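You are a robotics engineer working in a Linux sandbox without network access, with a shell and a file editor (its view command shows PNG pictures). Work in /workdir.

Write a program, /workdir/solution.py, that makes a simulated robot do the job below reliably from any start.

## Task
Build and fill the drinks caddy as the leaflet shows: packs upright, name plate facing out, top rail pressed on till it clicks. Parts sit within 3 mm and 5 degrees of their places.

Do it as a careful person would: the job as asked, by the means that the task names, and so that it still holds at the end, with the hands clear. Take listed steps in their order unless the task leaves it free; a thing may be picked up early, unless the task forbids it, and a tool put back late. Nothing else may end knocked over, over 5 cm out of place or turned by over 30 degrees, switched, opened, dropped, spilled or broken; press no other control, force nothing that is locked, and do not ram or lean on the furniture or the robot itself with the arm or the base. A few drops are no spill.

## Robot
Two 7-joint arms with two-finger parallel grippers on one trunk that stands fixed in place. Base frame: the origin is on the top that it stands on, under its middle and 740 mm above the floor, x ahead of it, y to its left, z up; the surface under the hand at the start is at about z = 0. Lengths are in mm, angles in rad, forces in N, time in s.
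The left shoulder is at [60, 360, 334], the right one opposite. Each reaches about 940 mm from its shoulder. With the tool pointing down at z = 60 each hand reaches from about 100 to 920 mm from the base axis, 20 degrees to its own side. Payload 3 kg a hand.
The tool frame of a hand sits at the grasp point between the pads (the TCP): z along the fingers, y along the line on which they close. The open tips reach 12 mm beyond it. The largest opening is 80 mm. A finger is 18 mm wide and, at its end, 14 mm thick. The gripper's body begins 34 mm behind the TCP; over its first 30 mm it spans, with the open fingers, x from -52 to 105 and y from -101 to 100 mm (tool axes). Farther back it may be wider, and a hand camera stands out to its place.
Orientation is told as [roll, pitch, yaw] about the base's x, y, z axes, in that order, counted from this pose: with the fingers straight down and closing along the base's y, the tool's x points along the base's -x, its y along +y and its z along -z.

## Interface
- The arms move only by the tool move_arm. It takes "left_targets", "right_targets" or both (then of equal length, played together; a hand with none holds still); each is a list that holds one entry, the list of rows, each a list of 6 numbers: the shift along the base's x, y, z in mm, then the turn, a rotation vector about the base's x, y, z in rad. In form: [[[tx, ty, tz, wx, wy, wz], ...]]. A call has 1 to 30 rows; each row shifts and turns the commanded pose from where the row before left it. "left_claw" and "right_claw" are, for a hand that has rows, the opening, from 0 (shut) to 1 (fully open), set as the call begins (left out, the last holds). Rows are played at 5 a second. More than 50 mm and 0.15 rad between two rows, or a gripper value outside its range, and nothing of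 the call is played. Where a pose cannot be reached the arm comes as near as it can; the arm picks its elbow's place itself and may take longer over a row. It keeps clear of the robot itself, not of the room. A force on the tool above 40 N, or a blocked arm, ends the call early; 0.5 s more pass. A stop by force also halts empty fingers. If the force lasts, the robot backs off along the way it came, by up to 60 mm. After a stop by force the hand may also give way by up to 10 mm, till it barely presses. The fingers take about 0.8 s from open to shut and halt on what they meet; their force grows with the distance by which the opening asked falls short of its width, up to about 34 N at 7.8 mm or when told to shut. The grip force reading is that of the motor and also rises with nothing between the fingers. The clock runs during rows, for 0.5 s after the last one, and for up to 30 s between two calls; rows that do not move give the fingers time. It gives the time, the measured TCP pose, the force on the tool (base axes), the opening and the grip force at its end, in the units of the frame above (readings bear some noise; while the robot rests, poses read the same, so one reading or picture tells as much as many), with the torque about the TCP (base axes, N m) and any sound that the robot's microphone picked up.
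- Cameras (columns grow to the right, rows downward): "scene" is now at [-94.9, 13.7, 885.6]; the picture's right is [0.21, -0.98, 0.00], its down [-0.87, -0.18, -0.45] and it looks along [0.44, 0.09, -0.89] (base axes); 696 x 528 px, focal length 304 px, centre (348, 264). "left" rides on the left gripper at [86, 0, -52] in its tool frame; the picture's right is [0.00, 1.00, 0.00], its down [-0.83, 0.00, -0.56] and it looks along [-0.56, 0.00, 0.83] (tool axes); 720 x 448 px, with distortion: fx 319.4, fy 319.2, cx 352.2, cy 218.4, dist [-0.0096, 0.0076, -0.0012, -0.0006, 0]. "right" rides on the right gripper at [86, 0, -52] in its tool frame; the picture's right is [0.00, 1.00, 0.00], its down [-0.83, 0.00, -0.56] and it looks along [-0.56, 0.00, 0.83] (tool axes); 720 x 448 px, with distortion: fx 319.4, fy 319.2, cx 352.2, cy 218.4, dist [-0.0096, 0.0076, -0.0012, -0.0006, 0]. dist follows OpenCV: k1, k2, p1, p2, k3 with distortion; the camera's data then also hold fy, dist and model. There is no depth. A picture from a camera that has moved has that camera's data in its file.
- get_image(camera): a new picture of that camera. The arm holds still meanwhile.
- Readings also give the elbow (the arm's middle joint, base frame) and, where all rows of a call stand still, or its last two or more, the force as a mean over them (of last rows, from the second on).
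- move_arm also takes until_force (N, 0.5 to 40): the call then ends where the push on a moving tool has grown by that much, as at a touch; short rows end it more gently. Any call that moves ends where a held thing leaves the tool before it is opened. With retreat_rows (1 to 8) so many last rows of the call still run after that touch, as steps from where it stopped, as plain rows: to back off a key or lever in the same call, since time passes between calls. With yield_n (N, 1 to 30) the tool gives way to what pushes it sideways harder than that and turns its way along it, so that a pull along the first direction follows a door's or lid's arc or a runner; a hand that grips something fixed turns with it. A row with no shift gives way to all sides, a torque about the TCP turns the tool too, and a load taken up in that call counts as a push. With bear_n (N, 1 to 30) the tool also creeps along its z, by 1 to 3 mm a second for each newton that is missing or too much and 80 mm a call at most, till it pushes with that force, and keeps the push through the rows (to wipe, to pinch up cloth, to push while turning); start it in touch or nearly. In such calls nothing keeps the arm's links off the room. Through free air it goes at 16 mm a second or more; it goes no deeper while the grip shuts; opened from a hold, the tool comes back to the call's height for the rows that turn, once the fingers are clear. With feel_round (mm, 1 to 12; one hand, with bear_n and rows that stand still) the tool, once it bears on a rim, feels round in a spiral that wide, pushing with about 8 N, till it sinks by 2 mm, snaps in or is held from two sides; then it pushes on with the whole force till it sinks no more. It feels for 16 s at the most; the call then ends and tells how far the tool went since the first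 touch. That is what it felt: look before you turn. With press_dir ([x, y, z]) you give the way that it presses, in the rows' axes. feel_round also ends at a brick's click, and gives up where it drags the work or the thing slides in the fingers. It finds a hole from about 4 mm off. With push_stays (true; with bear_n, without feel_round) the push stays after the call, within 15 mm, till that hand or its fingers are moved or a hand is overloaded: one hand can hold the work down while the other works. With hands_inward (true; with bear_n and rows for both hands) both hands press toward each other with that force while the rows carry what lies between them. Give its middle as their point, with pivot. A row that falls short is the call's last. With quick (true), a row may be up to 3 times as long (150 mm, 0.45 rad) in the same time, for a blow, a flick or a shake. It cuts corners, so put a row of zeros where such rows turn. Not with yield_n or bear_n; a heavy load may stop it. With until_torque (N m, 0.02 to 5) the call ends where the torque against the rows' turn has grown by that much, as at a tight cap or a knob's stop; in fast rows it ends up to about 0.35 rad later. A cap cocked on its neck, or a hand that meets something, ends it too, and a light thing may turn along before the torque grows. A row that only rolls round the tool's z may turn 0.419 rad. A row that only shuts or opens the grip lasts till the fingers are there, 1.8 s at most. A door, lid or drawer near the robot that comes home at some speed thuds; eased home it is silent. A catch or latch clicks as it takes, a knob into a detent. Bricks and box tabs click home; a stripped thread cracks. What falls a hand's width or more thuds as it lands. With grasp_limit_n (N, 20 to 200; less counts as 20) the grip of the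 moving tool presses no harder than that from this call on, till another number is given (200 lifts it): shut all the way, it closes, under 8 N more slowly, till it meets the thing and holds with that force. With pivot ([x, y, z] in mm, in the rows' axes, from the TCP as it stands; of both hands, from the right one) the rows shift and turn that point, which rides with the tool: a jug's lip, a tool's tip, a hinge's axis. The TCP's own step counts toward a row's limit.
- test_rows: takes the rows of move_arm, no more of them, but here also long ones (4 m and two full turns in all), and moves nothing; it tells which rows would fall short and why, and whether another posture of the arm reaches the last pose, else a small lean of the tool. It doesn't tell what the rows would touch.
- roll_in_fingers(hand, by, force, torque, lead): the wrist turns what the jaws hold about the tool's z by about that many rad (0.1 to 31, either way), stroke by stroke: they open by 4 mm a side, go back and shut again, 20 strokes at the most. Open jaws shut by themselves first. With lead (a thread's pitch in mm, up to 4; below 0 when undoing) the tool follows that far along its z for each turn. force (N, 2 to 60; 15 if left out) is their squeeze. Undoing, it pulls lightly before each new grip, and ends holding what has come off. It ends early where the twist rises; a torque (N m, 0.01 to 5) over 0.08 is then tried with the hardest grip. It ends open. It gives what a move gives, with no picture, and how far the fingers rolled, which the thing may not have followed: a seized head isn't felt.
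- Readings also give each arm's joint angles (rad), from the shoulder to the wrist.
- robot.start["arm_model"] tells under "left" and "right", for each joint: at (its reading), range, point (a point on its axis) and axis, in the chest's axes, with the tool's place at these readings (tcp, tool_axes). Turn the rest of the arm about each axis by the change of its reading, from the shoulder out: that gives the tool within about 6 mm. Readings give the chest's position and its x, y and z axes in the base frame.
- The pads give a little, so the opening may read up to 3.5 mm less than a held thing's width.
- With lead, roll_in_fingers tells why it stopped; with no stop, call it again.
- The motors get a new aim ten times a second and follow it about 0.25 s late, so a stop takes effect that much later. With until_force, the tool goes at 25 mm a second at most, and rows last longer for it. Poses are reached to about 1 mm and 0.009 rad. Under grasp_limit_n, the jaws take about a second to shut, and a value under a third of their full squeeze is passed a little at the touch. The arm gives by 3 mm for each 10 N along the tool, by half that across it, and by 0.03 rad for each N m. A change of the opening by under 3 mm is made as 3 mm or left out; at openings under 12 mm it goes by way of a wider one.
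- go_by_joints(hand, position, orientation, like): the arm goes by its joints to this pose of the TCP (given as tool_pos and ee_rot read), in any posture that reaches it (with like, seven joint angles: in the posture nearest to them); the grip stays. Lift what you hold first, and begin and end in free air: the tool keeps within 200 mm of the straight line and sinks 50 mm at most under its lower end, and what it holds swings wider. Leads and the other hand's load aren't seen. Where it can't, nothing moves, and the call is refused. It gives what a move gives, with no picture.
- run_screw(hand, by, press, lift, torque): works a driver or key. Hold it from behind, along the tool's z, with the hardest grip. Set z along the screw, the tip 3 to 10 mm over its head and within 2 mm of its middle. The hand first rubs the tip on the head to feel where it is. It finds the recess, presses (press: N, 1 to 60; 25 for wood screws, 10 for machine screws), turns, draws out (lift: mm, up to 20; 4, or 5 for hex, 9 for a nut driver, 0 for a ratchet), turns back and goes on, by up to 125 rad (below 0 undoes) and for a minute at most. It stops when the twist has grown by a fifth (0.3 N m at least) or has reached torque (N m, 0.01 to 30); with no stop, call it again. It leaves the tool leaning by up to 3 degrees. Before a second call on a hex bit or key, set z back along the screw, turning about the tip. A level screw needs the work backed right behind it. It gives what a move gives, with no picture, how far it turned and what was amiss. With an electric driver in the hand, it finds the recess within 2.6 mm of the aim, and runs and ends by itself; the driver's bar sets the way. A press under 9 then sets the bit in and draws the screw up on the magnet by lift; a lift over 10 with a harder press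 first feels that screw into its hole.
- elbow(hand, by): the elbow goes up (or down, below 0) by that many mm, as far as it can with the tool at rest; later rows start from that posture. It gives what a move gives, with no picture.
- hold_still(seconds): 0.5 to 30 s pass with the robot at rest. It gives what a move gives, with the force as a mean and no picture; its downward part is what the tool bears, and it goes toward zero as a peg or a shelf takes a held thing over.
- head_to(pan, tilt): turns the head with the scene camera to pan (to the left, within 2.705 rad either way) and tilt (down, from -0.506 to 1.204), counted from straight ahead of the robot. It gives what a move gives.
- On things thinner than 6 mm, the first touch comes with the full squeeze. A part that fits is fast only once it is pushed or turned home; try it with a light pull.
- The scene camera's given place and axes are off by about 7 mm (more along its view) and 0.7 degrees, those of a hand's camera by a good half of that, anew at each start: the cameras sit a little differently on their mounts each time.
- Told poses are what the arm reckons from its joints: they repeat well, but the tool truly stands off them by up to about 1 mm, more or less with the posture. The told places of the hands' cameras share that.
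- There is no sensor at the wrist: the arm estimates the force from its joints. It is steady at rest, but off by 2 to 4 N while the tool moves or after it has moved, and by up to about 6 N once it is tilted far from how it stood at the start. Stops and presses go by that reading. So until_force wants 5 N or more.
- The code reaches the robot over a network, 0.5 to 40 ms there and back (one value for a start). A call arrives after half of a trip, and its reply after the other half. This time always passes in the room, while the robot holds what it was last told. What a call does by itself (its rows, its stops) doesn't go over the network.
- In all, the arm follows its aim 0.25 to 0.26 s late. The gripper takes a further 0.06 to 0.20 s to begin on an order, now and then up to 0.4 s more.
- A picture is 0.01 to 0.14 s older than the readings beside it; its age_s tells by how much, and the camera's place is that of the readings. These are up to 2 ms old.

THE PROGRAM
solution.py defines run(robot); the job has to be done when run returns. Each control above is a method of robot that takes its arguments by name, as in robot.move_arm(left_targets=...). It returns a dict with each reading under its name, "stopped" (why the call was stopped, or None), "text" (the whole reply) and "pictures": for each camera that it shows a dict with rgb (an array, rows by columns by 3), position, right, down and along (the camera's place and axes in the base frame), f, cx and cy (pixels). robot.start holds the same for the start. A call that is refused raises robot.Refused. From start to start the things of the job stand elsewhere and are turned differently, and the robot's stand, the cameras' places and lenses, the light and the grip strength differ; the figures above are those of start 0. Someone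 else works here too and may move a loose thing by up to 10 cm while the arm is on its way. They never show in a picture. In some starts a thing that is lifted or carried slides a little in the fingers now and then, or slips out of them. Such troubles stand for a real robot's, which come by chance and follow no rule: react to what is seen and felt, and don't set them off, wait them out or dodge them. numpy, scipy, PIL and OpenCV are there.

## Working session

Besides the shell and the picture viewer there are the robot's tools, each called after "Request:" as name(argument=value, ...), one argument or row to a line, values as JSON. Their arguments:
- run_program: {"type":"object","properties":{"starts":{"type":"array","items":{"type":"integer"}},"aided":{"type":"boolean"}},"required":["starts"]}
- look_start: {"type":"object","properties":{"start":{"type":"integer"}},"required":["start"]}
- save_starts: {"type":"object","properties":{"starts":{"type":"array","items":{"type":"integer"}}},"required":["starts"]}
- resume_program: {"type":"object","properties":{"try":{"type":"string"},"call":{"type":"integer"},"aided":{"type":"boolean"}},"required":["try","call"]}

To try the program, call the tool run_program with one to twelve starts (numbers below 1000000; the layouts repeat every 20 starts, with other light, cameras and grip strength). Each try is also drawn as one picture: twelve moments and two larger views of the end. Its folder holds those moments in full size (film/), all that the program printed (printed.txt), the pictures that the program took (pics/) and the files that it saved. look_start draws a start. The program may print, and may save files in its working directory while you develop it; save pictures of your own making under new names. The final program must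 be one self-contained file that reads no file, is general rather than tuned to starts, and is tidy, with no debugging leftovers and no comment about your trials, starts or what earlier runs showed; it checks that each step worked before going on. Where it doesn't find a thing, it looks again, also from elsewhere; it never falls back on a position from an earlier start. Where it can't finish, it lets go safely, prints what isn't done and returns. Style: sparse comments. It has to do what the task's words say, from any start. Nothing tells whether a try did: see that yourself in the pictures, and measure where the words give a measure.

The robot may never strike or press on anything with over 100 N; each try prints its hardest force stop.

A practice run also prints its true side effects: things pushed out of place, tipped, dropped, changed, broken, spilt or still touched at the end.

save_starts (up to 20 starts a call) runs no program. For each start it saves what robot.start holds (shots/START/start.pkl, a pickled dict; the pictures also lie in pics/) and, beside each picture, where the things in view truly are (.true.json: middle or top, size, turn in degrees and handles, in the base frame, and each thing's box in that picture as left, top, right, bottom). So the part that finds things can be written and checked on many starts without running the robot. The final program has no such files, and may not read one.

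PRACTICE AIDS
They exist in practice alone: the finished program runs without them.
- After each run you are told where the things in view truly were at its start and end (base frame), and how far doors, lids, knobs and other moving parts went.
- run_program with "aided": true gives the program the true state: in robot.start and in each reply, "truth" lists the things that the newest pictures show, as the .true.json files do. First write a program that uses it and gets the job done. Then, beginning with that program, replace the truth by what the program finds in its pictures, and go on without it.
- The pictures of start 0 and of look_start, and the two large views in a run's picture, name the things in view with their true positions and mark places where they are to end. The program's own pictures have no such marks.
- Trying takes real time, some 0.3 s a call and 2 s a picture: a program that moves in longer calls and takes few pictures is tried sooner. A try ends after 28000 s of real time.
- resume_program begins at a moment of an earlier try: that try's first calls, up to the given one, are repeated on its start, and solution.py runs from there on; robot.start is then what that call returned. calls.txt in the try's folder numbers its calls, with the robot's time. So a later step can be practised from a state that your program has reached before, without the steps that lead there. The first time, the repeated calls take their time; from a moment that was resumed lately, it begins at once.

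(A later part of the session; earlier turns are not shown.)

```bash
cd /workdir && cat src/d_search.py src/e_arm.py
```

```text
# ---------------------------------------------------------------- searching the pictures

DIRECTIONS = 24


def ridges(rgb):
    """For each direction, counted from down the rows, how clearly an edge runs that way at each pixel."""
    image = cv2.GaussianBlur(np.log(rgb + 12), (0, 0), 0.7)
    gx, gy = (cv2.Sobel(image, cv2.CV_32F, *order) / 8 for order in ((0, 1), (1, 0)))
    xx, xy, yy = (cv2.blur((a * b).mean(2), (2, 2)) for a, b in ((gx, gx), (gx, gy), (gy, gy)))
    scale = 1 / (0.5 * (xx + yy) + 0.5 * cv2.dilate(xx + yy, np.ones((3, 3))) + 0.03 ** 2)
    return [np.maximum(((yy - xx) * float(np.cos(angle)) - 2 * xy * float(np.sin(angle))) * scale, 0) ** 2
            for angle in np.arange(DIRECTIONS) * 2 * PI / DIRECTIONS]


class Level:
    """What the views agree to see in one level plane: edge strength by direction, on a grid."""

    def __init__(self, views, z, region, step, blur=3):
        self.z, self.step = z, step
        self.xs, self.ys = (np.arange(lo, hi, step) for lo, hi in region)
        grid = np.stack(np.meshgrid(self.xs, self.ys, [z], indexing="ij"), -1)[:, :, 0]
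        self.strength, count = np.zeros((DIRECTIONS,) + grid.shape[:2], np.float32), np.float32(0.7)
        for view in views:
            uv = view.project(grid)
            seen = cv2.erode(view.open_at(uv), np.ones((3, 3)))
            self.strength += [cv2.dilate(ridge * seen, np.ones((blur, blur))) for ridge in ridges(view.sample(uv))]
            count = count + seen
        self.strength /= count

    def match(self, lines, yaws):
        """For each grid point, how well an outline (rows of middle and direction) fits there at best, and its yaw."""
        lengthwise = np.abs(lines[:, 2 + np.abs(lines[:, 2:]).sum(0).argmax()]) > 0.5
        weights = np.where(lengthwise, 0.7 / lengthwise.sum(), 0.3 / (~lengthwise).sum()).astype(np.float32)
        pad = int(norm(lines[:, :2]).max() / self.step) + 2
        padded = np.pad(self.strength, ((0, 0), (pad, pad), (pad, pad)))
        rows, columns = self.strength.shape[1:]
        best, turned = np.zeros((2, rows, columns), np.float32)
        for yaw in yaws:
            R = rot(EZ * yaw)[:2, :2]
            offsets = np.rint(lines[:, :2] @ R.T / self.step).astype(int) + pad
            kinds = np.rint((np.arctan2(lines[:, 3], lines[:, 2]) + yaw) / PI * DIRECTIONS).astype(int)
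            score = np.zeros_like(best)
            for (i, j), k, weight in zip(offsets, kinds % DIRECTIONS, weights):
                score += weight * padded[k, i:i + rows, j:j + columns]
            turned[score > best] = yaw
            best = np.maximum(best, score)
        return best, turned

    def peaks(self, score, turned, count, half):
        """The best places, at most two within each outline of these half sizes."""
        size = 2 * int(4 / self.step) + 1
        i, j = np.nonzero((score >= cv2.dilate(score, np.ones((size, size)))) & (score > 0))
        found = []
        for k in np.argsort(-score[i, j])[:30 * count]:
            T = flat(self.xs[i[k]], self.ys[j[k]], self.z, turned[i[k], j[k]])
            if sum((np.abs(apply(inv(other), T[:3, 3])[:2]) < half + 4).all() for other in found) < 2:
                found.append(T)
            if len(found) == count:
                break
        return found


def top_outline(shape, R=np.eye(3)):
    """For a shape resting with axes R: the edges of its upper face, and the heights of that face and of its foot."""
    a, b = shape.edges[:, :3] @ R.T, shape.edges[:, 3:6] @ R.T
    middle = (shape.lo + shape.hi) / 2 @ R.T
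    level = np.abs(a[:, 2] - b[:, 2]) < 0.1
    top = a[level, 2].max()
    upper = level & (a[:, 2] > top - 0.5)
    lines = np.c_[((a + b) / 2 - middle)[upper, :2], ((b - a) / norm(b - a)[:, None])[upper, :2]]
    return lines, pose((-middle[0], -middle[1], -top), R), top - (np.array([shape.lo, shape.hi]) @ R[2]).min()


def candidates(views, shape, floor, region, count, R=np.eye(3), step=1.5, yaws=(0, PI), blur=3):
    """Poses where the shape may rest on the floor height, the likeliest first."""
    lines, below, height = top_outline(shape, R)
    reach = norm(lines[:, :2]).max()
    level = Level(views, floor + height, np.array(region) + (-reach, reach), step, blur)
    score, turned = level.match(lines[::len(lines) // 80 + 1], np.arange(*yaws, blur * step / reach))
    return [T @ below for T in level.peaks(score, turned, count, np.abs(lines[:, :2]).max(0))]


def likeness(view, strength, edges, poses):
    """For each pose, the summed strength along the edges that face the camera, and their number."""
    R, ray = poses[:, :3, :3].transpose(0, 2, 1), poses[:, None, :3, 3] - view.camera[:3, 3]
    a, b = (edges[:, k:k + 3] @ R + poses[:, None, :3, 3] for k in (0, 3))
    eye = -ray @ poses[:, :3, :3]
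    facing = np.minimum(*(((edges[:, :3] - eye) * edges[:, k:k + 3]).sum(2) for k in (6, 9))) < 0
    a, b = view.project(a), view.project(b)
    kind = np.rint(np.arctan2(*np.moveaxis(b - a, -1, 0)) / PI * DIRECTIONS).astype(int) % DIRECTIONS
    column, row = np.moveaxis(np.clip((a + b) / 2, 0, view.size - 1).astype(int), -1, 0)
    value = strength[kind, row, column] * (facing & view.frames((a + b) / 2))
    return np.array([value.sum(1), (value != 0).sum(1)])


def hunt(views, strengths, shape, poses, sway, count):
    """The poses that suit the edges best, found by letting the better of many stray in their own axes, less in each round."""
    random, middle, outline = np.random.default_rng(0), pose((shape.lo + shape.hi) / 2), shape.outline(1e4 * EY)
    for slack in (6, 4, 3, 2, 1):
        edges, total = outline[::len(outline) // (40 + 240 // slack) + 1], 0
        for view, strength in zip(views, strengths):
            strength = np.array([cv2.blur(cv2.dilate(ridge, np.ones((slack + 1,) * 2)), (slack,) * 2) for ridge in strength])
            strength -= np.array([cv2.blur(ridge, (41, 41)) for ridge in strength]) + 0.05
            total += np.hstack([likeness(view, strength, edges, poses[k:k + 2000]) for k in range(0, len(poses), 2000)])
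        poses = distinct(shape, poses[np.argsort(-total[0] / np.sqrt(total[1] + 10))[:3000]], 100 if slack > 1 else count)
        if slack > 1:
            twists = random.normal(size=(100, len(poses), 6)) * sway * slack / 6
            twists[0] = 0
            poses = (poses @ twisted(middle, twists) @ inv(middle)).reshape(-1, 4, 4)
    return poses


def distinct(shape, poses, count, apart=4.0):
    """The first poses that each put the shape's corners somewhere else."""
    corners = np.where(CORNERS > 0, shape.hi, shape.lo) @ poses[:, :3, :3].transpose(0, 2, 1) + poses[:, None, :3, 3]
    kept, left = [], np.ones(len(poses), bool)
    while left.any() and len(kept) < count:
        kept.append(left.argmax())
        left &= norm(corners - corners[kept[-1]]).max(1) > apart
    return poses[kept]


def overlaps(shape, T, others, by=2.0):
    return any(separation(solids(shape.boxes, T), solids(other.boxes, at), 1) < -by for other, at in others)


def polish(views, shape, T, screens, may_lean):
    """The pose near T that the pictures bear out best, after its support."""
    T = fit(views, shape, snap(views, shape, T, (3, 3, 1.5, 0, 0, 0.02), screens), RESTING, screens)
    score = support(views, shape, T, screens)
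    if may_lean and score > 0.35:
        turn = 18 / np.max(shape.hi - shape.lo)
        leant = fit(views, shape, snap(views, shape, T, (3, 3, 3, turn, turn, turn), screens), ANYHOW, screens)
        if support(views, shape, leant, screens) > score + 0.05:
            return support(views, shape, leant, screens), leant
    return score, T


def search(views, shape, region, count, floors, rests, screens):
    """Up to count poses where the pictures show the shape, apart from the screens and each other, after their supports."""
    rough = [fit(views, shape, T, spreads=(3, 2, 1.3, 1)) for floor in floors for R in rests
             for T in candidates(views, shape, floor, region, 2 * count + 2, R)]
    solid = [screen for screen in screens if screen[0] is not BASE]
    kept = []
    for T in sorted(rough, key=lambda T: -support(views, shape, T)):
        if len(kept) < count and not overlaps(shape, T, solid + kept):
            kept.append((shape, T))
    found = [polish(views, shape, T, [*screens, *kept[:k], *kept[k + 1:]], len(rests) > 1) for k, (_, T) in enumerate(kept)]
    found.sort(key=lambda item: -item[0])
    return [(score, T) for k, (score, T) in enumerate(found)
            if not overlaps(shape, T, [*screens, *((shape, better) for _, better in found[:k])], 3)]


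def unclaimed(view, screens):
    """Which pixels show neither the fingers nor an edge or the print of one of the screens."""
    free = view.open_at(np.moveaxis(np.indices(view.size), 0, -1)).T.copy()
    for shape, T in screens:
        if shape in (PACK, LEAFLET, PLATE):
            points = view.project(apply(T, np.random.default_rng(0).uniform(shape.lo, shape.hi, (2000, 3))))
            if view.frames(points).any():
                cv2.fillConvexPoly(free, cv2.convexHull(points[view.frames(points)].astype(np.int32)), 0)
        edges = shape.outline(apply(inv(T), view.camera[:3, 3]))[Edges(view, shape, T, 0, screens).index, :6]
        cv2.polylines(free, view.project(apply(T, edges.reshape(-1, 2, 3))).round().astype(np.int32), False, 0, 3)
    return free


def along_lines(view, strength, ends):
    """The mean strength along lines in a picture, given by their ends."""
    kind = np.rint(np.arctan2(*(ends[:, 1] - ends[:, 0]).T) / PI * DIRECTIONS).astype(int) % DIRECTIONS
    uv = np.linspace(ends[:, 0], ends[:, 1], 9)
    column, row = np.moveaxis(np.clip(uv, 0, view.size - 1).astype(int), -1, 0)
    return np.sqrt(strength[kind, row, column] * view.frames(uv)).mean(0) ** 2


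def segments(view, strength):
    """The straight edges of a picture, as the rays to their two ends."""
    grey = np.log(view.rgb.mean(2) / 12 + 1) * 82
    ends = cv2.createLineSegmentDetector().detect(grey.astype(np.uint8))[0].reshape(-1, 2, 2)
    ends = ends[(norm(ends[:, 1] - ends[:, 0]) > 12) & (along_lines(view, strength, ends) > 0.1)]
    return np.insert((ends - view.centre) / view.f, 2, 1, axis=2) @ view.camera[:3, :3].T


def straight_edges(views, strengths):
    """The ends of edges in space, the clearest first: for each edge of a picture, the one that all views bear out best."""
    strengths = [np.array([cv2.dilate(ridge, np.ones((2, 2))) for ridge in strength]) for strength in strengths]
    cameras, found, merits = [(view.camera[:3, 3], segments(view, s)) for view, s in zip(views, strengths)], [], []
    for a, rays in cameras:
        b = np.vstack([np.tile(b, (len(theirs), 1)) for b, theirs in cameras if b is not a])
        theirs = np.vstack([theirs for b, theirs in cameras if b is not a])
        normals = np.cross(theirs[:, 0], theirs[:, 1])
        ends = a + np.moveaxis((normals * (b - a)).sum(1) / (rays @ normals.T), 2, 1)[..., None] * rays[:, None]
        middles = ends.mean(2) - b
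        between = (np.cross(theirs[:, 0], middles) * np.cross(middles, theirs[:, 1])).sum(2) > 0
        ok, merit = between & ((ends[..., 2] > -4) & (ends[..., 2] < 160)).all(2), np.zeros(between.shape)
        merit[ok] = sum(along_lines(view, strength, view.project(ends[ok])) for view, strength in zip(views, strengths))
        found.append(ends[np.arange(len(ends)), merit.argmax(1)])
        merits.append(merit.max(1))
    found = np.vstack(found)
    return found[np.argsort(-np.hstack(merits) ** 2 * np.sqrt(np.minimum(norm(found[:, 1] - found[:, 0]), 60)))]


def unexplained(edges, region, known, count):
    """The first edges in a region that differ from each other and belong to none of the known solids."""
    lo, hi = np.array([*region, (2.5, 130)]).T
    edges, kept = edges[((edges > lo) & (edges < hi)).all((1, 2))], []
    while len(edges) and len(kept) < count:
        dots = solids(np.repeat(np.linspace(*edges[0], 3)[:, None], 2, 1), np.eye(4))
        if separations(dots, known, 5).max() > 2:
            kept.append(edges[0])
        edges = edges[np.minimum(norm(edges - edges[0]).max(1), norm(edges - edges[0, ::-1]).max(1)) > 8]
    return kept


def poses_along(shape, a, b):
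    """The poses above the table that put one of the shape's long edges on the line from a to b."""
    lo, hi = body_of(shape)
    k, length = (hi - lo).argmax(), norm(b - a)
    axis, corners = np.eye(3)[k], np.where(CORNERS > 0, hi, lo)
    starts = [corner + axis * slide for corner in corners[CORNERS[:, k] <= 0] for slide in np.arange(-3, hi[k] - lo[k] - length + 7, 4)]
    line_up = Rotation.align_vectors([b - a], [axis])[0].as_matrix()
    rolled = np.array([pose(a, line_up @ rot(axis * roll)) for roll in np.arange(0, 2 * PI, 0.15)])
    poses = (rolled[:, None] @ np.reshape([pose(-start) for start in starts], (-1, 4, 4))).reshape(-1, 4, 4)
    return poses[(poses[:, 2, :3] @ corners.T).min(1) + poses[:, 2, 3] > -2.5]


def search_fallen(views, shape, region, screens, floors):
    """Poses, at any slant, where the pictures show the shape apart from the screens, after their supports."""
    known = np.vstack([solids(other.boxes, T) for other, T in screens + floors])
    strengths = [np.array(ridges(view.rgb)) * unclaimed(view, screens) for view in views]
    poses = [poses_along(shape, *ends) for ends in unexplained(straight_edges(views, strengths), region, known, 25)]
    if not sum(map(len, poses)):
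        return []
    lo, hi = body_of(shape)
    sway = np.r_[2.5, 2.5, 2.5, 4 / np.maximum(norm((hi - lo) * (1 - np.eye(3))), 40)]
    found = []
    for T in hunt(views, strengths, shape, np.vstack(poses), sway, 20):
        if not overlaps(shape, T, [screen for screen in screens if screen[0] is not BASE] + floors, 4):
            T = fit(views, shape, T, ANYHOW, screens, (3, 2, 1.3, 1, 1))
            found.append((support(views, shape, T, screens), T))
    return sorted(found, key=lambda item: -item[0])


def patches(views, shape, T, axis, side, screens):
    """One face of a block as each view shows it: colours at about 2 mm, which of them are seen, and how squarely."""
    half = (shape.hi - shape.lo) / 2
    spans = [np.linspace(2 - h, h - 2, int(h)) for h in np.delete(half, axis)]
    grid = np.insert(np.stack(np.meshgrid(*spans, indexing="ij"), -1), axis, side * half[axis], -1)
    points = apply(T, grid + shape.lo + half)
    for view in views:
        ray = view.camera[:3, 3] - points.mean((0, 1))
        facing = side * ray @ T[:3, axis] / norm(ray)
        if facing > 0.25:
            seen = view.sees(points.reshape(-1, 3), screens).reshape(points.shape[:2])
            if seen.mean() > 0.3:
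                yield view.sample(view.project(points)), seen, facing


def tint_of(views, T, screens):
    """A pack's colour, as the logarithms of red and of blue over green."""
    total, weight = np.zeros(2), 1e-6
    for axis, side in itertools.product(range(3), (-1, 1)):
        for rgb, seen, facing in patches(views, PACK, T, axis, side, screens):
            w = facing ** 2 * np.sqrt(seen.sum())
            total += w * np.median(np.log((rgb[seen][:, [0, 2]] + 5) / (rgb[seen][:, 1:2] + 5)), 0)
            weight += w
    return total / weight


def uprightness(views, T, screens):
    """Above 0 where the cup that is printed on a pack's wide faces lies in the half that T takes for the lower."""
    votes = []
    for side in (-1, 1):
        for rgb, seen, facing in patches(views, PACK, T, 1, side, screens):
            if seen[3:-3, 14:27].mean() > 0.9:
                grey = np.log(rgb.mean(2) + 8)
                ink = np.abs(grey[9:14].mean(0) - (grey[:2].mean(0) + grey[-2:].mean(0)) / 2)
                lower, upper = ink[13:18].mean(), ink[-18:-13].mean()
                votes.append(facing * (lower - upper) / (lower + upper + 0.1))
    return sum(votes)


def lettering(views, T, side, screens):
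    """How strongly one face of the name plate is printed above and below its middle, or None if no view shows it."""
    marks = []
    for rgb, seen, _ in patches(views, PLATE, T, 1, side, screens):
        if seen[5:-5, 4:13].mean() > 0.8:
            ink = np.abs(np.diff(np.log(rgb.mean(2) + 8), axis=0))[5:-5].mean(0)
            marks.append((ink[9:13].mean(), ink[4:8].mean()))
    return max(marks, key=max, default=None)


# ---------------------------------------------------------------- arms

DOWN = np.diag([-1.0, 1.0, -1.0])
STILL = [0.0] * 6


def pointing(yaw, tilt=0.0):
    """Tool axes; a tilt above 0 leans the wrist away from the camera's side."""
    return rot(EZ * yaw) @ rot(EY * tilt) @ DOWN


class Arm:
    def __init__(self, robot, side):
        self.robot, self.side = robot, side
        start, model = robot.start, robot.start["arm_model"][side]
        chest = pose(start["chest position"], np.array(start["chest axes"]).T)
        self.zero, self.limits = np.array(model["at"]), np.array(model["range"])
        self.points, self.axes = apply(chest, model["point"]), np.array(model["axis"]) @ chest[:3, :3].T
        self.axes /= norm(self.axes)[:, None]
        self.zero_tool = chest @ pose(model["tcp"], np.array(model["tool_axes"]).T)
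        self.shoulder = self.points[0]
        # Out of the way, with the upper arm nearly upright: there the elbow can be turned back from any posture.
        self.berth = self.forward(np.array([[0.75 * np.sign(self.shoulder[1] * self.axes[0, 2]), 0.1, 0, 2.1, 0, PI - 2.2, 0]]))[0][0]
        self.clicks, self.pads = 0, np.eye(4)
        self.read(start)
        self.aim, self.opening = self.T, self.width
        self.mount = inv(self.T) @ camera_pose(start["pictures"][side])
        self.mount_error, self.doubt = np.eye(4), 6.0
        self.held = self.grasp = self.span = None

    def read(self, reply):
        side = self.side
        axes = Rotation.from_euler("xyz", reply[side + "_ee_rot"]).as_matrix() @ DOWN
        self.T = pose(reply[side + "_tool_pos"], axes) @ self.pads
        self.q, self.width = np.array(reply[side + "_joint angles"]), reply[side + "_width"]
        self.force, self.stopped, self.text = np.array(reply[side + "_force"]), reply["stopped"], reply["text"]
        self.clicks += "click" in self.text or "snap" in self.text

    def call(self, control, **arguments):
        try:
            reply = getattr(self.robot, control)(**arguments)
        except self.robot.Refused as refusal:
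            raise Trouble("the %s arm refused: %s" % (self.side, refusal))
        if control != "get_image":
            self.read(reply)
        return reply

    def recentre(self, offset):
        """Moves the tool frame to where the pads truly are."""
        step = pose(offset)
        self.pads, self.T, self.aim, self.mount = self.pads @ step, self.T @ step, self.aim @ step, inv(step) @ self.mount

    def forward(self, q):
        """Tool poses, and each joint's point and axis, for rows of joint angles."""
        R, t = np.tile(np.eye(3), (len(q), 1, 1)), np.zeros((len(q), 3))
        points, axes = np.empty((2, len(q), 7, 3))
        for i in range(7):
            points[:, i], axes[:, i] = R @ self.points[i] + t, R @ self.axes[i]
            R = R @ Rotation.from_rotvec(np.outer(q[:, i] - self.zero[i], self.axes[i])).as_matrix()
            t = points[:, i] - R @ self.points[i]
        T = np.tile(np.eye(4), (len(q), 1, 1))
        T[:, :3, :3], T[:, :3, 3] = R, t
        return T @ self.zero_tool, points, axes

    def solve(self, q, targets):
        """The joint angles near q that give the tool poses with the third joint left as it is, and which of them do."""
        for _ in range(25):
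            T, points, axes = self.forward(q)
            error = np.c_[(targets[:, :3, 3] - T[:, :3, 3]) / 300,
                          rotvec(targets[:, :3, :3] @ T[:, :3, :3].transpose(0, 2, 1))]
            J = np.concatenate([np.cross(axes, T[:, None, :3, 3] - points) / 300, axes], 2)
            J[:, 2] = 0
            step = (J @ np.linalg.solve(J.transpose(0, 2, 1) @ J + 1e-3 * np.eye(6), error[..., None]))[..., 0]
            q = q + step / np.maximum(1, np.abs(step).max(1, keepdims=True) / 0.35)
            if np.abs(step).max() < 1e-5:
                break
        return q, norm(error) < 2e-3

    def postures(self, targets):
        """Joint angles with the elbow straight up for each tool pose, and how awkward each is (over 10: out of reach)."""
        targets = np.reshape(targets, (-1, 4, 4))
        wrist = targets[:, :3, 3] - 210 * targets[:, :3, 2] - self.shoulder
        q = np.tile([0.0, 0.35, 0.0, 2.0, 0.0, 0.8, 0.0], (len(targets), 1))
        q[:, 0] = np.arctan2(wrist[:, 1], wrist[:, 0]) * self.axes[0, 2]
        turn = self.forward(q)[0][:, :3, :3].transpose(0, 2, 1) @ targets[:, :3, :3]
        q[:, 6] = np.arctan2(turn[:, 1, 0] - turn[:, 0, 1], turn[:, 0, 0] + turn[:, 1, 1])
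        q[:, 6] *= np.sign(self.axes[6] @ self.zero_tool[:3, 2])
        q, solved = self.solve(q, targets)
        _, points, axes = self.forward(q)
        middle = self.limits.mean(1)
        q = middle + wrap(q - middle)
        wrists = np.stack([wrist + self.shoulder, points[:, 4]], 1)
        apart = norm(wrists[..., :2] - self.shoulder[:2] * (1, -1)).min(1)
        slack = np.c_[q - self.limits[:, 0], self.limits[:, 1] - q, (q[:, 3] - 0.55) / 2, (apart - 285) / 200,
                      norm(np.cross(axes[:, 4], axes[:, 6])) - 0.05]
        # By leaning its elbow the robot folds a little closer than the upright one allows, most with a straight wrist.
        slack[:, 10] = 2 * (slack[:, 10] + 0.04 + 0.05 * np.cos(q[:, 4]) ** 2)
        cost = (np.maximum(1 - slack / 0.35, 0) ** 2).sum(1) * 3 + 0.2 * q[:, 4] ** 2
        return q, np.where(solved & (slack.min(1) > 0.05), cost, 100)

    def rows(self, rows, opening=None, **options):
        """Plays rows of shifts and turns; tells whether something stopped them."""
        if opening is not None:
            self.opening = min(opening, 80)
            options[self.side + "_claw"] = float(self.opening / 80)
        for first in range(0, len(rows), 30):
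            path = list(itertools.accumulate(np.array(rows[first:first + 30]), nudged, initial=self.aim))
            told = np.array(path) @ inv(self.pads)
            steps = [gap(a, b).round(6).tolist() for a, b in zip(told, told[1:])]
            self.call("move_arm", **{self.side + "_targets": [steps]}, **options)
            self.aim = path[-1]
            if self.stopped or "out of reach" in self.text:
                self.aim, self.stopped = self.T, self.stopped or "out of reach"
            elif norm(gap(path[0], self.aim)[:3]) > 60 and norm(self.force) < 8:
                # A stop leaves the commanded pose in doubt; long free moves show where it is.
                self.aim = nudged(self.aim, 0.4 * gap(self.aim, self.T))
            if self.held and self.width < self.span - min(4, 0.7 * self.span):
                thing, self.held = self.held, None
                thing.T, thing.lost = self.T @ inv(self.grasp), True
                raise Trouble("it slipped out of the fingers")
            if self.stopped:
                return True
        return False

    def follow(self, poses, opening=None, rest=0, **options):
        rows = [gap(a, b) for a, b in zip([self.aim, *poses], poses)]
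        return self.rows(rows + [STILL] * rest, opening, **options)

    def shift(self, by, step=45.0, opening=None, rest=0, **options):
        return self.follow(line(self.aim, shifted(self.aim, by), step), opening, rest, **options)

    @property
    def twisted(self):
        return abs(self.q[2]) > 1.3

    def swivel(self, share):
        """Joint angles that undo this share of the elbow's drift, and how far the tool strays on the way there."""
        turn = share * self.q[2]
        q, solved = self.solve(self.q[None] + (turn, 0, -turn, 0, 0, 0, 0), self.forward(self.q[None])[0])
        way = self.forward(np.linspace(self.q, q[0], 9))[0][:, :3, 3]
        within = ((q > self.limits[:, 0]) & (q < self.limits[:, 1] - 0.02)).all()
        return q[0], norm(way - way[0]).max() if solved[0] and within else np.inf

    def take_posture(self, q):
        told = self.aim @ inv(self.pads)
        self.call("go_by_joints", hand=self.side, position=told[:3, 3].tolist(), like=q.tolist(),
                  orientation=Rotation.from_matrix(told[:3, :3] @ DOWN).as_euler("xyz").tolist())
        self.rows([STILL])

    def bulk(self, poses):
        """The solids of the hand, as it is and as it is told to open, and of its load at these tool poses."""
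        load = [solids(self.held.shape.boxes, np.array(poses) @ inv(self.grasp))] if self.held else []
        return [hand(poses, self.width), hand(poses, self.opening), *load]

    def outward(self, T):
        away = (T[:3, 3] - self.shoulder) * (1, 1, 0)
        return away / norm(away)

    def arrived(self, T):
        error = gap(self.T, T)
        return norm(error[:3]) < 5 and norm(error[3:]) < 0.04

    def sweep(self, q, poses):
        """Rows' poses from one pose to another, along the path that turning the joints evenly gives."""
        def reached(shares):
            return self.forward(q[0] + np.outer(shares, q[1] - q[0]))[0]

        shares = np.linspace(0, 1, 41)
        dense = reached(shares)
        steps = np.maximum(norm(np.diff(dense[:, :3, 3], axis=0)) / 44,
                           norm(rotvec(dense[1:, :3, :3] @ dense[:-1, :3, :3].transpose(0, 2, 1))) / 0.135)
        length = np.r_[0, np.cumsum(steps)]
        shares = np.r_[np.interp(np.linspace(0, length[-1], int(length[-1]) + 2)[1:-1], length, shares), 1]
        before, after = gap(dense[0], poses[0]), gap(dense[-1], poses[1])
        path = [nudged(T, before + s * (after - before)) for T, s in zip(reached(shares), shares)]
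        return [T for a, b in zip([poses[0], *path], path) for T in line(a, b, 49, 0.148)]

    def viewpoint(self, at, distance, yaw, tilt):
        """The tool pose that aims the camera at a point."""
        R = pointing(yaw, tilt)
        return pose(np.asarray(at, float) - R @ (distance * self.mount[:3, 2] + self.mount[:3, 3]), R)

    def look(self):
        return View(self.call("get_image", camera=self.side)["pictures"][self.side], self)
```

```bash
cd /workdir && cat src/f_cell.py src/g_scene.py
```

```text
# ---------------------------------------------------------------- moving about the table

HOVER = 40.0
MEETING_PLACES = ((560, -190, 200), (480, -90, 230), (400, 0, 270))


class Cell:
    """The two arms, what is known to stand round them, and safe ways between poses."""

    def __init__(self, robot):
        self.robot = robot
        self.arms = {side: Arm(robot, side) for side in ("left", "right")}
        self.things, self.racks, self.parked = [], [], set()
        unknown = Shape([box((100, 600), (-520, 660), (0, 105))])
        envelope = Shape([box((-330, 330), (-2, 2), (0, 300))])
        self.outlines = [Thing("parts", unknown, np.eye(4)), Thing("leaflet", envelope, leaning(LEAFLET_X, 180))]

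    def other(self, arm):
        return self.arms["left" if arm.side == "right" else "right"]

    def obstacles(self, skip=(), floor=True):
        held = [arm.held for arm in self.arms.values()]
        rows = [solids(thing.boxes, thing.T) for thing in self.things + self.racks + self.outlines
                if thing not in skip and thing not in held and not thing.lost]
        return np.vstack([solids(ROOM if floor else ROOM[1:], np.eye(4))] + rows)

    def clearance(self, arm, poses, alone=False):
        """The gap that the hand and its load leave at each of these tool poses."""
        other, obstacles = self.other(arm), self.obstacles()
        if not alone and other.side not in self.parked:
            obstacles = np.vstack([obstacles, *other.bulk([other.T])])
        return np.min([separations(part, obstacles, 55).reshape(len(poses), -1).min(1) for part in arm.bulk(poses)], 0)

    def exits(self, arm, T):
        """A few poses near T with much room, to which the straight way is no tighter than T is."""
        twists = np.random.default_rng(0).normal((0, 0, 30, 0, 0, 0), (22, 22, 18, 0.1, 0.1, 0.1), (200, 6))
        room = np.array([self.clearance(arm, twisted(T, twists * share)) for share in (0, 0.25, 0.5, 0.75, 1)])
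        merit = room[-1] - 100 * (room.min(0) < room[0] - 1.5) - arm.postures(twisted(T, twists))[1]
        return list(twisted(T, twists[np.argsort(-merit)[:2]]))

    def waypoints(self, arm, ends, cramped):
        """The two ends, then poses above them and high between them, with their joint angles."""
        exits = [U for T in ends for U in self.exits(arm, T)] if cramped else []
        raised = exits + [shifted(T, EZ * by + arm.outward(T) * out) for T in ends + exits
                          for by, out in ((30, 0), (70, 0), (120, 0), (170, 0), (50, 50), (120, 80)) if T[2, 3] + by < 330]
        q, cost = arm.postures(ends + raised)
        q[0] = q[0] if cost[0] < 10 else arm.q
        if cost[1] > 10:
            raise Trouble("the place is out of the %s hand's reach" % arm.side)
        upright = arm.postures([pose(arm.shoulder * (1, 1, 0) + (reach, 0, z), DOWN)
                                for reach in (380, 480, 600) for z in (210, 300)])[0]
        high = np.array([[turn, *bent[1:6], roll] for bent in upright for roll in q[:2, 6]
                         for turn in np.linspace(q[0, 0], q[1, 0], 4)])
        kept = [k for k in range(len(q)) if k < 2 or cost[k] < 10]
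        return np.array([*np.array(ends + raised)[kept], *arm.forward(high)[0]]), np.vstack([q[kept], high])

    def route(self, arm, target):
        for margin, cramped in ((50, False), (22, False), (8, False), (8, True), (3, True))[not arm.held:]:
            path = self.shortest(arm, *self.waypoints(arm, [arm.aim, target], cramped), margin)
            if path:
                return path
        raise Trouble("the %s hand has no clear way" % arm.side)

    def shortest(self, arm, poses, q, margin):
        """The shortest way between the first two poses that keeps clear of everything, by more the farther it is from them."""
        def clear(path):
            away = np.maximum(norm(np.array(path)[:, None, :2, 3] - poses[:2, :2, 3]) - 5, 0)
            return self.clearance(arm, path) >= np.minimum((room - 2 + margin / 100 * away).min(1), margin)

        room, legs = self.clearance(arm, poses[:2]), {}
        length = norm(poses[:, None, :3, 3] - poses[:, :3, 3]) / 60 + np.abs(q[:, None] - q).max(2) / 0.2 + 2
        length += 60 * np.maximum(q[:, 3] - 2.93, 0)
        length[:, ~clear(poses)] = 0
        while True:
            previous = dijkstra(length, indices=0, return_predecessors=True)[1]
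            if previous[1] < 0:
                return None
            way = [1]
            while way[0]:
                way.insert(0, previous[way[0]])
            for a, b in zip(way, way[1:]):
                if (a, b) not in legs:
                    path = legs[a, b] = arm.sweep(q[[a, b]], poses[[a, b]])
                    length[a, b] *= clear([T for A, B in zip([poses[a], *path], path) for T in line(A, B, 20, 0.08)]).all()
            if all(length[a, b] for a, b in zip(way, way[1:])):
                return [T for a, b in zip(way, way[1:]) for T in [*legs[a, b], poses[b]]]

    def travel(self, arm, target, opening=None):
        other = self.other(arm)
        if other.side not in self.parked and not other.held:
            self.park(other)
        self.parked.discard(arm.side)
        self.go(arm, target, opening, 1)

    def go(self, arm, target, opening=None, rest=0):
        arm.opening = arm.opening if opening is None else opening
        for _ in range(3):
            if arm.twisted and target is not arm.berth:
                self.go(arm, arm.berth, opening)
            arm.follow(self.route(arm, target), opening, rest)
            if arm.arrived(target):
                return self.straighten(arm)
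            if arm.stopped == "out of reach":
                self.unfold(arm)
            elif arm.stopped:
                raise Trouble("the %s hand met something" % arm.side)
            arm.aim = arm.T
        raise Trouble("the %s hand fell short" % arm.side)

    def straighten(self, arm):
        """Brings an elbow that has drifted aside back upright, in steps where the tool would stray too far."""
        if arm.twisted:
            arm.call("elbow", hand=arm.side, by=200)
        for _ in range(3):
            before = abs(arm.q[2])
            for share in (1, 0.5, 0.3) if before > 0.4 else ():
                q, stray = arm.swivel(share)
                if stray < (80 if arm.arrived(arm.berth) else 0.6 * self.clearance(arm, [arm.T])[0]):
                    arm.take_posture(q)
                    break
            if abs(arm.q[2]) > before - 0.1:
                return

    def unfold(self, arm):
        """Frees an arm that has leant its elbow too far."""
        way = line(arm.T, shifted(arm.T, 45 * arm.outward(arm.T) + 10 * EZ), 15)
        if self.clearance(arm, way).min() > 5:
            arm.follow(way)
        arm.call("elbow", hand=arm.side, by=200)

    def park(self, arm):
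        self.go(arm, arm.berth)
        self.parked.add(arm.side)

    def view(self, arm, T):
        self.travel(arm, T, None if arm.held else 80)
        return arm.look()

    def usable(self, arm, poses, margin=25.0, awkward=3.0):
        """Those of the poses that the arm reaches with room to spare, the easiest first."""
        cost, room = arm.postures(poses)[1], self.clearance(arm, poses, not self.other(arm).held)
        return [poses[k] for k in np.argsort(cost) if cost[k] < awkward and room[k] > margin]

    def meeting(self, first, relative, penalties):
        """A pose in free air for one hand from which the other reaches one of the relative poses, and which one."""
        second, inward = self.other(first), -np.sign(first.shoulder[1])
        options = [(pose(at, rot(EX * inward * lean) @ rot(-EY * out) @ pointing(roll * PI / 6)), 0.5 * k)
                   for k, at in enumerate(MEETING_PLACES) for lean in (0.1, 0.45, 0.8, 1.15, 1.45)
                   for out in (-0.2, 0.25, 0.7) for roll in range(12)]
        poses, cost = (np.array(column) for column in zip(*options))
        cost += first.postures(poses)[1] + 100 * (self.clearance(first, poses, True) < 25)
        theirs = poses[:, None] @ np.array(relative)
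        i, j = np.nonzero((cost < 5)[:, None] & (theirs[..., 2, 2] < 0.15) & (inward * theirs[..., 1, 2] < 0.05))
        total = cost[i] + np.array(penalties)[j] + 2 * np.maximum(theirs[i, j, 2, 2] + 0.4, 0)
        i, j, total = (column[np.argsort(total)[:1500]] for column in (i, j, total))
        if len(i):
            total += np.maximum(*(second.postures(theirs[i, j] @ pose(-EZ * back))[1] for back in (0, HOVER)))
        for k in np.argsort(total)[:50]:
            if total[k] < 30 and self.clearance(second, theirs[i[k], j[k]][None], True)[0] > 25:
                return poses[i[k]], j[k]
        return None, None

    def varied(self, arm, poses, count):
        """A few usable poses that differ most in their axes, in an order that is quick to visit."""
        poses = self.usable(arm, poses)
        chosen = poses[:1]
        while len(chosen) < min(count, len(poses)):
            chosen.append(max(poses, key=lambda T: min(norm(gap(T, other)[3:]) for other in chosen)))
        rolls = arm.postures(chosen)[0][:, 6] if chosen else []
        chosen = [chosen[k] for k in np.argsort(rolls)]
        return chosen[::-1] if chosen and arm.q[6] > np.mean(rolls) else chosen


def leaning(x, y):
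    return flat(x, y, 5, -PI / 2) @ pose(R=rot(-EX * LEAFLET_LEAN))


# ---------------------------------------------------------------- knowing where things are

# For each hand: where its camera looks (point, distance, yaw, tilt), and what it seeks in which part of the table.
LOOKS = {"left": (((400, 520, 0), 370, 0, 0.6), ((340, 480, 30), 290, 1.0, 0.45), ((380, 200, 0), 400, -0.6, 0.6),
                  ((300, 140, 0), 370, -1.0, 0.45)),
         "right": (((450, -400, 0), 400, 0, 0.6), ((420, -330, 20), 320, 1.6, 0.1), ((380, -170, 20), 320, 3.0, 0.1),
                   ((450, -120, 0), 400, 0, 0.6), ((400, -130, 20), 300, 0, 0.1), ((400, -100, 20), 320, -1.2, 0.1),
                   ((330, 60, 0), 400, 0.6, 0.6))}
KIT = {"left": (("long side", SIDE, 2), ("middle wall", MIDDLE, 1), ("top rail", RAIL, 1)),
       "right": (("divider", DIVIDER, 5), ("pack", PACK, 8), ("name plate", PLATE, 1))}
ZONES = {"left": ((150, 520), (250, 660)), "right": ((180, 620), (-520, 150)), "base": ((150, 420), (-30, 330))}
SEEN = 0.5


class Scene(Cell):
    def __init__(self, robot):
        super().__init__(robot)
        self.base, self.leaflet = Thing("base", BASE, None), Thing("leaflet", LEAFLET, None)
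        self.overviews = {}

    def screens(self, *apart):
        held = {arm.held: (Shape(arm.held.shape.boxes + GROW * 2), arm.T @ inv(arm.grasp))
                for arm in self.arms.values() if arm.held}
        return [held.get(thing, (thing.shape, thing.T)) for thing in self.things + self.racks
                if thing not in apart and not thing.lost]

    def looks_of(self, thing):
        """The shape to know a thing by: the base counts with what has been built on it."""
        parts = [(part.shape, part.home) for part in self.things if part.home is not None and part.shape is not PACK]
        return built_shape(parts) if thing is self.base else thing.shape

    def loose(self, shape=None):
        return [thing for thing in self.things if thing.home is None and thing not in (self.base, self.leaflet)
                and shape in (None, thing.shape)]

    def holder(self, thing):
        return next((arm for arm in self.arms.values() if arm.held is thing), None)

    def watcher(self, at):
        """The arm to look at a place with: the one at work, or else the nearer."""
        return next((arm for arm in self.arms.values() if arm.held), self.arms["left" if at[1] > 220 else "right"])

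    def move_base(self, T):
        self.base.T = T
        for thing in self.things:
            if thing.home is not None:
                thing.T = T @ thing.home

    def look_round(self, arm, at, count, distance=240):
        poses = [arm.viewpoint(at, distance, yaw, tilt) for yaw in np.arange(12) * PI / 6 for tilt in (0.7, 0.35, 0)]
        return [self.view(arm, T) for T in self.varied(arm, poses, count)]

    def glance(self, arm, thing):
        """A picture of a thing from aside, at the least turn of the hand."""
        yaw = np.arctan2(-arm.T[1, 0], -arm.T[0, 0])
        for turn in (0.7, 1.4, 2.2, 0):
            poses = [arm.viewpoint(thing.middle, 230, yaw + way * turn, tilt) for way in (-1, 1) for tilt in (0, 0.35)]
            for T in self.usable(arm, poses, 20, 2)[:1]:
                return [self.view(arm, T)]
        return [arm.look()]

    def survey(self):
        for arm in self.arms.values():
            known = list(self.things)
            for swing in (0, 0.35, -0.35):
                self.things = list(known)
                try:
                    self.take_stock(arm, swing)
                    break
                except Trouble as trouble:
                    print("Looking again:", trouble)
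            else:
                raise Trouble("not all parts were found")
        self.outlines = self.trays()
        self.racks = [Thing("rack", RACKS[thing.shape], thing.T) for thing in self.things if thing.shape in RACKS]

    def take_stock(self, arm, swing):
        poses = [arm.viewpoint(at, distance, yaw + swing, tilt) for at, distance, yaw, tilt in LOOKS[arm.side]]
        views = [self.view(arm, T) for T in poses if self.usable(arm, [T], 10, 10)]
        self.find_base(arm, views)
        self.overviews[arm.side] = views
        if len(self.overviews) == 2:
            self.find_leaflet(sum(self.overviews.values(), []))
        for name, shape, count in KIT[arm.side]:
            if shape is PACK:
                found = search(views, PACK, ZONES[arm.side], count + 4, (0, TRAY_TOP), PACK_RESTS, self.screens())
                self.things += self.name_packs(views, found, list(TINTS))
                continue
            found = search(views, racked_shape(shape), ZONES[arm.side], count + 1, (TRAY_TOP,), STANDING, self.screens())
            if len(found) < count or found[count - 1][0] < 0.6:
                raise Trouble("a %s is missing" % name)
            self.things += [Thing(name, shape, T) for _, T in found[:count]]

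    def find_base(self, arm, views):
        """Finds the base, and from it how this hand's camera sits."""
        def merit(T):
            return sum(sorted(support([view], BASE, snap([view], BASE, T, (16, 16, 12, 0, 0, 0.04))) for view in views)[-2:])

        base = self.base
        base.T = max(candidates(views, BASE, 0, ZONES["base"], 6, step=2.5) + [base.T] * (base in self.things), key=merit)
        close = self.look_round(arm, base.middle, 5)
        calibrate(arm, views + close, base)
        base.T = max((base.T, base.T @ ABOUT_FACE), key=lambda T: support(close, SLOT, T))
        if len(close) < 3 or support(close, BASE, base.T) < 0.6:
            raise Trouble("the base is not clear to see")
        arm.recentre(pad_offset(views + close, arm.width))
        arm.doubt = 0
        if base not in self.things:
            self.things.append(base)

    def find_leaflet(self, views):
        found = [fit(views, LEAFLET, snap(views, LEAFLET, leaning(LEAFLET_X, y), (14, 25, 3, 0, 0, 0.05)),
                     (8, 8, 2, 0.005, 0.01, 0.03)) for y in range(10, 330, 40)]
        self.leaflet.T = max(found, key=lambda T: support(views, LEAFLET, T))
        if support(views, LEAFLET, self.leaflet.T) < SEEN:
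            raise Trouble("the leaflet is not clear to see")
        self.things.append(self.leaflet)

    def name_packs(self, views, found, flavours):
        """Picks the packs of these flavours from found poses, by their colours."""
        screens, found = self.screens(), [(score, T) for score, T in found if score > SEEN]
        others = [screens + [(PACK, U) for score, U in found if score > 0.6 and not overlaps(PACK, T, [(PACK, U)], 6)] for _, T in found]
        tints = [tint_of(views, T, hiding) for (_, T), hiding in zip(found, others)]
        cost = np.array([[(norm(tint - TINTS[flavour]) / 0.3) ** 2 + (0.8 - score) * 4
                          for tint, (score, _) in zip(tints, found)] for flavour in flavours])
        rows, columns = linear_sum_assignment(cost)
        if len(rows) < len(flavours) or cost[rows, columns].max() > 1.3:
            raise Trouble("a pack is missing")
        packs = []
        for flavour, k in zip(flavours, columns):
            T = found[k][1] if found[k][1][2, 2] > -0.7 else found[k][1] @ head_down(PACK)
            wrong_way = uprightness(views, T, others[k]) < (-0.5 if T[2, 2] > 0.7 else 0)
            packs.append(Thing(flavour, PACK, T @ head_down(PACK) if wrong_way else T))
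        return packs

    def spot(self, views, thing, reach=5.0):
        """Corrects the pose of a resting thing from new pictures; tells whether they show it there."""
        shape, screens, prior = self.looks_of(thing), self.screens(thing), levelled(thing.shape, thing.T)
        turn = 1.6 / np.max(shape.hi - shape.lo)
        T = snap(views, shape, prior, (reach, reach, 1.2, 0, 0, reach * turn), screens)
        T = fit(views, shape, T, (reach / 2, reach / 2, 1, 0.003, 0.003, reach * turn), screens, prior=prior)
        if support(views, shape, T, screens, 1) < SEEN:
            return False
        if thing is self.base:
            self.move_base(flat(*T[:3, 3], yaw_of(T)))
        else:
            thing.T = T
        return True

    def find_lost(self):
        for _ in range(6):
            for thing in [thing for thing in self.things if thing.lost][:1]:
                self.find_again(thing)

    def find_again(self, thing):
        """Seeks a thing that is no longer where it was, near there first, and notes neighbours that are gone too."""
        thing.lost, at = True, thing.middle * (1, 1, 0)
        arm = self.watcher(at)
        for distance, reach in ((270, 70 + np.max(thing.shape.hi - thing.shape.lo) / 2 + 50 * (thing.shape in (BASE, PACK))), (400, 300)):
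            views = self.look_round(arm, at + 15 * EZ, 5, distance)
            for other in self.loose():
                if not other.lost and not self.holder(other) and norm((other.middle - at)[:2]) < 100:
                    other.lost = support(views, other.shape, other.T, self.screens(other), 1) < 0.35
            try:
                (self.seek_base if thing is self.base else self.seek)(views, thing, [around(x, reach) for x in at[:2]])
                thing.lost = False
                return
            except Trouble as trouble:
                print("Looking again:", trouble)
        raise Trouble("the %s is not to be found" % thing.name)

    def seek_base(self, views, base, region):
        scored = []
        for T in candidates(views, BASE, 0, region, 4, step=2):
            for turned in (T, T @ ABOUT_FACE):
                self.move_base(turned)
                if self.spot(views, base, 8):
                    scored.append((sum(support(views, shape, base.T, self.screens()) for shape in (BASE, SLOT)), base.T))
        if not scored:
            raise Trouble("the base is missing")
        self.move_base(max(scored, key=lambda item: item[0])[1])

    def seek(self, views, thing, region):
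        shape, screens = thing.shape, self.screens()
        found = search(views, shape, region, 3, FLOORS, PACK_RESTS if shape is PACK else PART_RESTS, screens)
        found.append(polish(views, shape, thing.T, screens, True))
        if len(views) > 2:
            slanted = search_fallen(views, shape, region, screens, [(tray.shape, tray.T) for tray in self.outlines])
            found += [(score - 0.02, T) for score, T in slanted[:4]]
        score, T = max(found, key=lambda item: item[0], default=(0, None))
        if score < 0.6:
            raise Trouble("the %s is missing" % thing.name)
        if shape is PACK:
            T = self.name_packs(views, found, [thing.name])[0].T
        thing.T = T @ head_down(PLATE) if shape is PLATE and T[2, 2] < -0.7 else T

    def read_plate(self, plate):
        """Turns the name plate's axes so that its print stands upright on the face toward -y, as far as pictures tell."""
        def merit(T, side):
            eye, face = apply(T, arm.mount[:3, 3]), apply(plate.T, [(x, 2.2 * side, z) for x in (-30, 0, 30) for z in (10, 24)])
            if any(hidden(apply(inv(at), eye), apply(inv(at), face), shape.boxes).sum() > 1 for shape, at in self.screens(plate)):
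                return 0
            return side * plate.T[:3, 1] @ (eye - plate.middle) / norm(eye - plate.middle)

        arm, marks = self.watcher(plate.middle), {}
        poses = self.usable(arm, [arm.viewpoint(plate.middle, distance, yaw, tilt) for distance in (220, 270)
                                  for yaw in np.arange(16) * PI / 8 for tilt in (-0.2, 0, 0.15, 0.3)], 15)
        for side in sorted((-1, 1), key=lambda side: side * plate.T[0, 1]):
            for T in [T for T in sorted(poses, key=lambda T: -round(5 * merit(T, side)))[:2] if merit(T, side) > 0.25]:
                views = [self.view(arm, T)]
                if not self.spot(views, plate):
                    plate.lost = True
                    raise Trouble("it is no longer there")
                mark = lettering(views, plate.T, side, self.screens(plate))
                if mark:
                    marks[side] = mark
                    break
            if max(marks.get(side, [0])) > 0.03:
                break
        if marks:
            side = max(marks, key=lambda side: max(marks[side]))
            if len(marks) == 1 and max(marks[side]) < 0.018:
                side = -side
            elif marks[side][1] > marks[side][0]:
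                plate.T = plate.T @ head_down(PLATE)
            if side > 0:
                plate.T = plate.T @ ABOUT_FACE

    def trays(self):
        """The two trays, placed by the parts that stand in their racks."""
        trays = []
        for racked, ahead in ((self.loose(MIDDLE), -35), (self.loose(DIVIDER) + self.loose(PLATE), 65.5)):
            yaw = np.median([yaw_of(thing.T) % PI for thing in racked]) - PI / 2
            local = np.median([thing.T[:3, 3] @ rot(EZ * yaw) for thing in racked], 0)
            trays.append(Thing("tray", TRAY, flat(0, 0, 0, yaw) @ flat(local[0] + ahead, local[1], 0)))
        return trays

    def bare_spots(self, shared):
        """Points of the table with nothing round them, which one hand reaches easily, or both if shared."""
        spots = np.array([(x, y, 0) for x in range(380, 670, 47) for y in range(-600, -90, 50)], float)
        costs = np.array([arm.postures([pose(spot + 78 * EZ, DOWN) for spot in spots])[1] for arm in self.arms.values()])
        easy = (costs.max(0) if shared else costs.min(0)) < 1.5
        needed = np.array([box((-40, 40), (-40, 40), (3, 110)), box((-75, 75), (-100, 100), (110, 260))])
        room = separations(solids(needed, [pose(spot) for spot in spots]), self.obstacles(floor=False), 20).reshape(-1, 2).min(1)
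        return sorted(spots[easy & (room > 10)], key=lambda spot: -spot[1])[:8]
```

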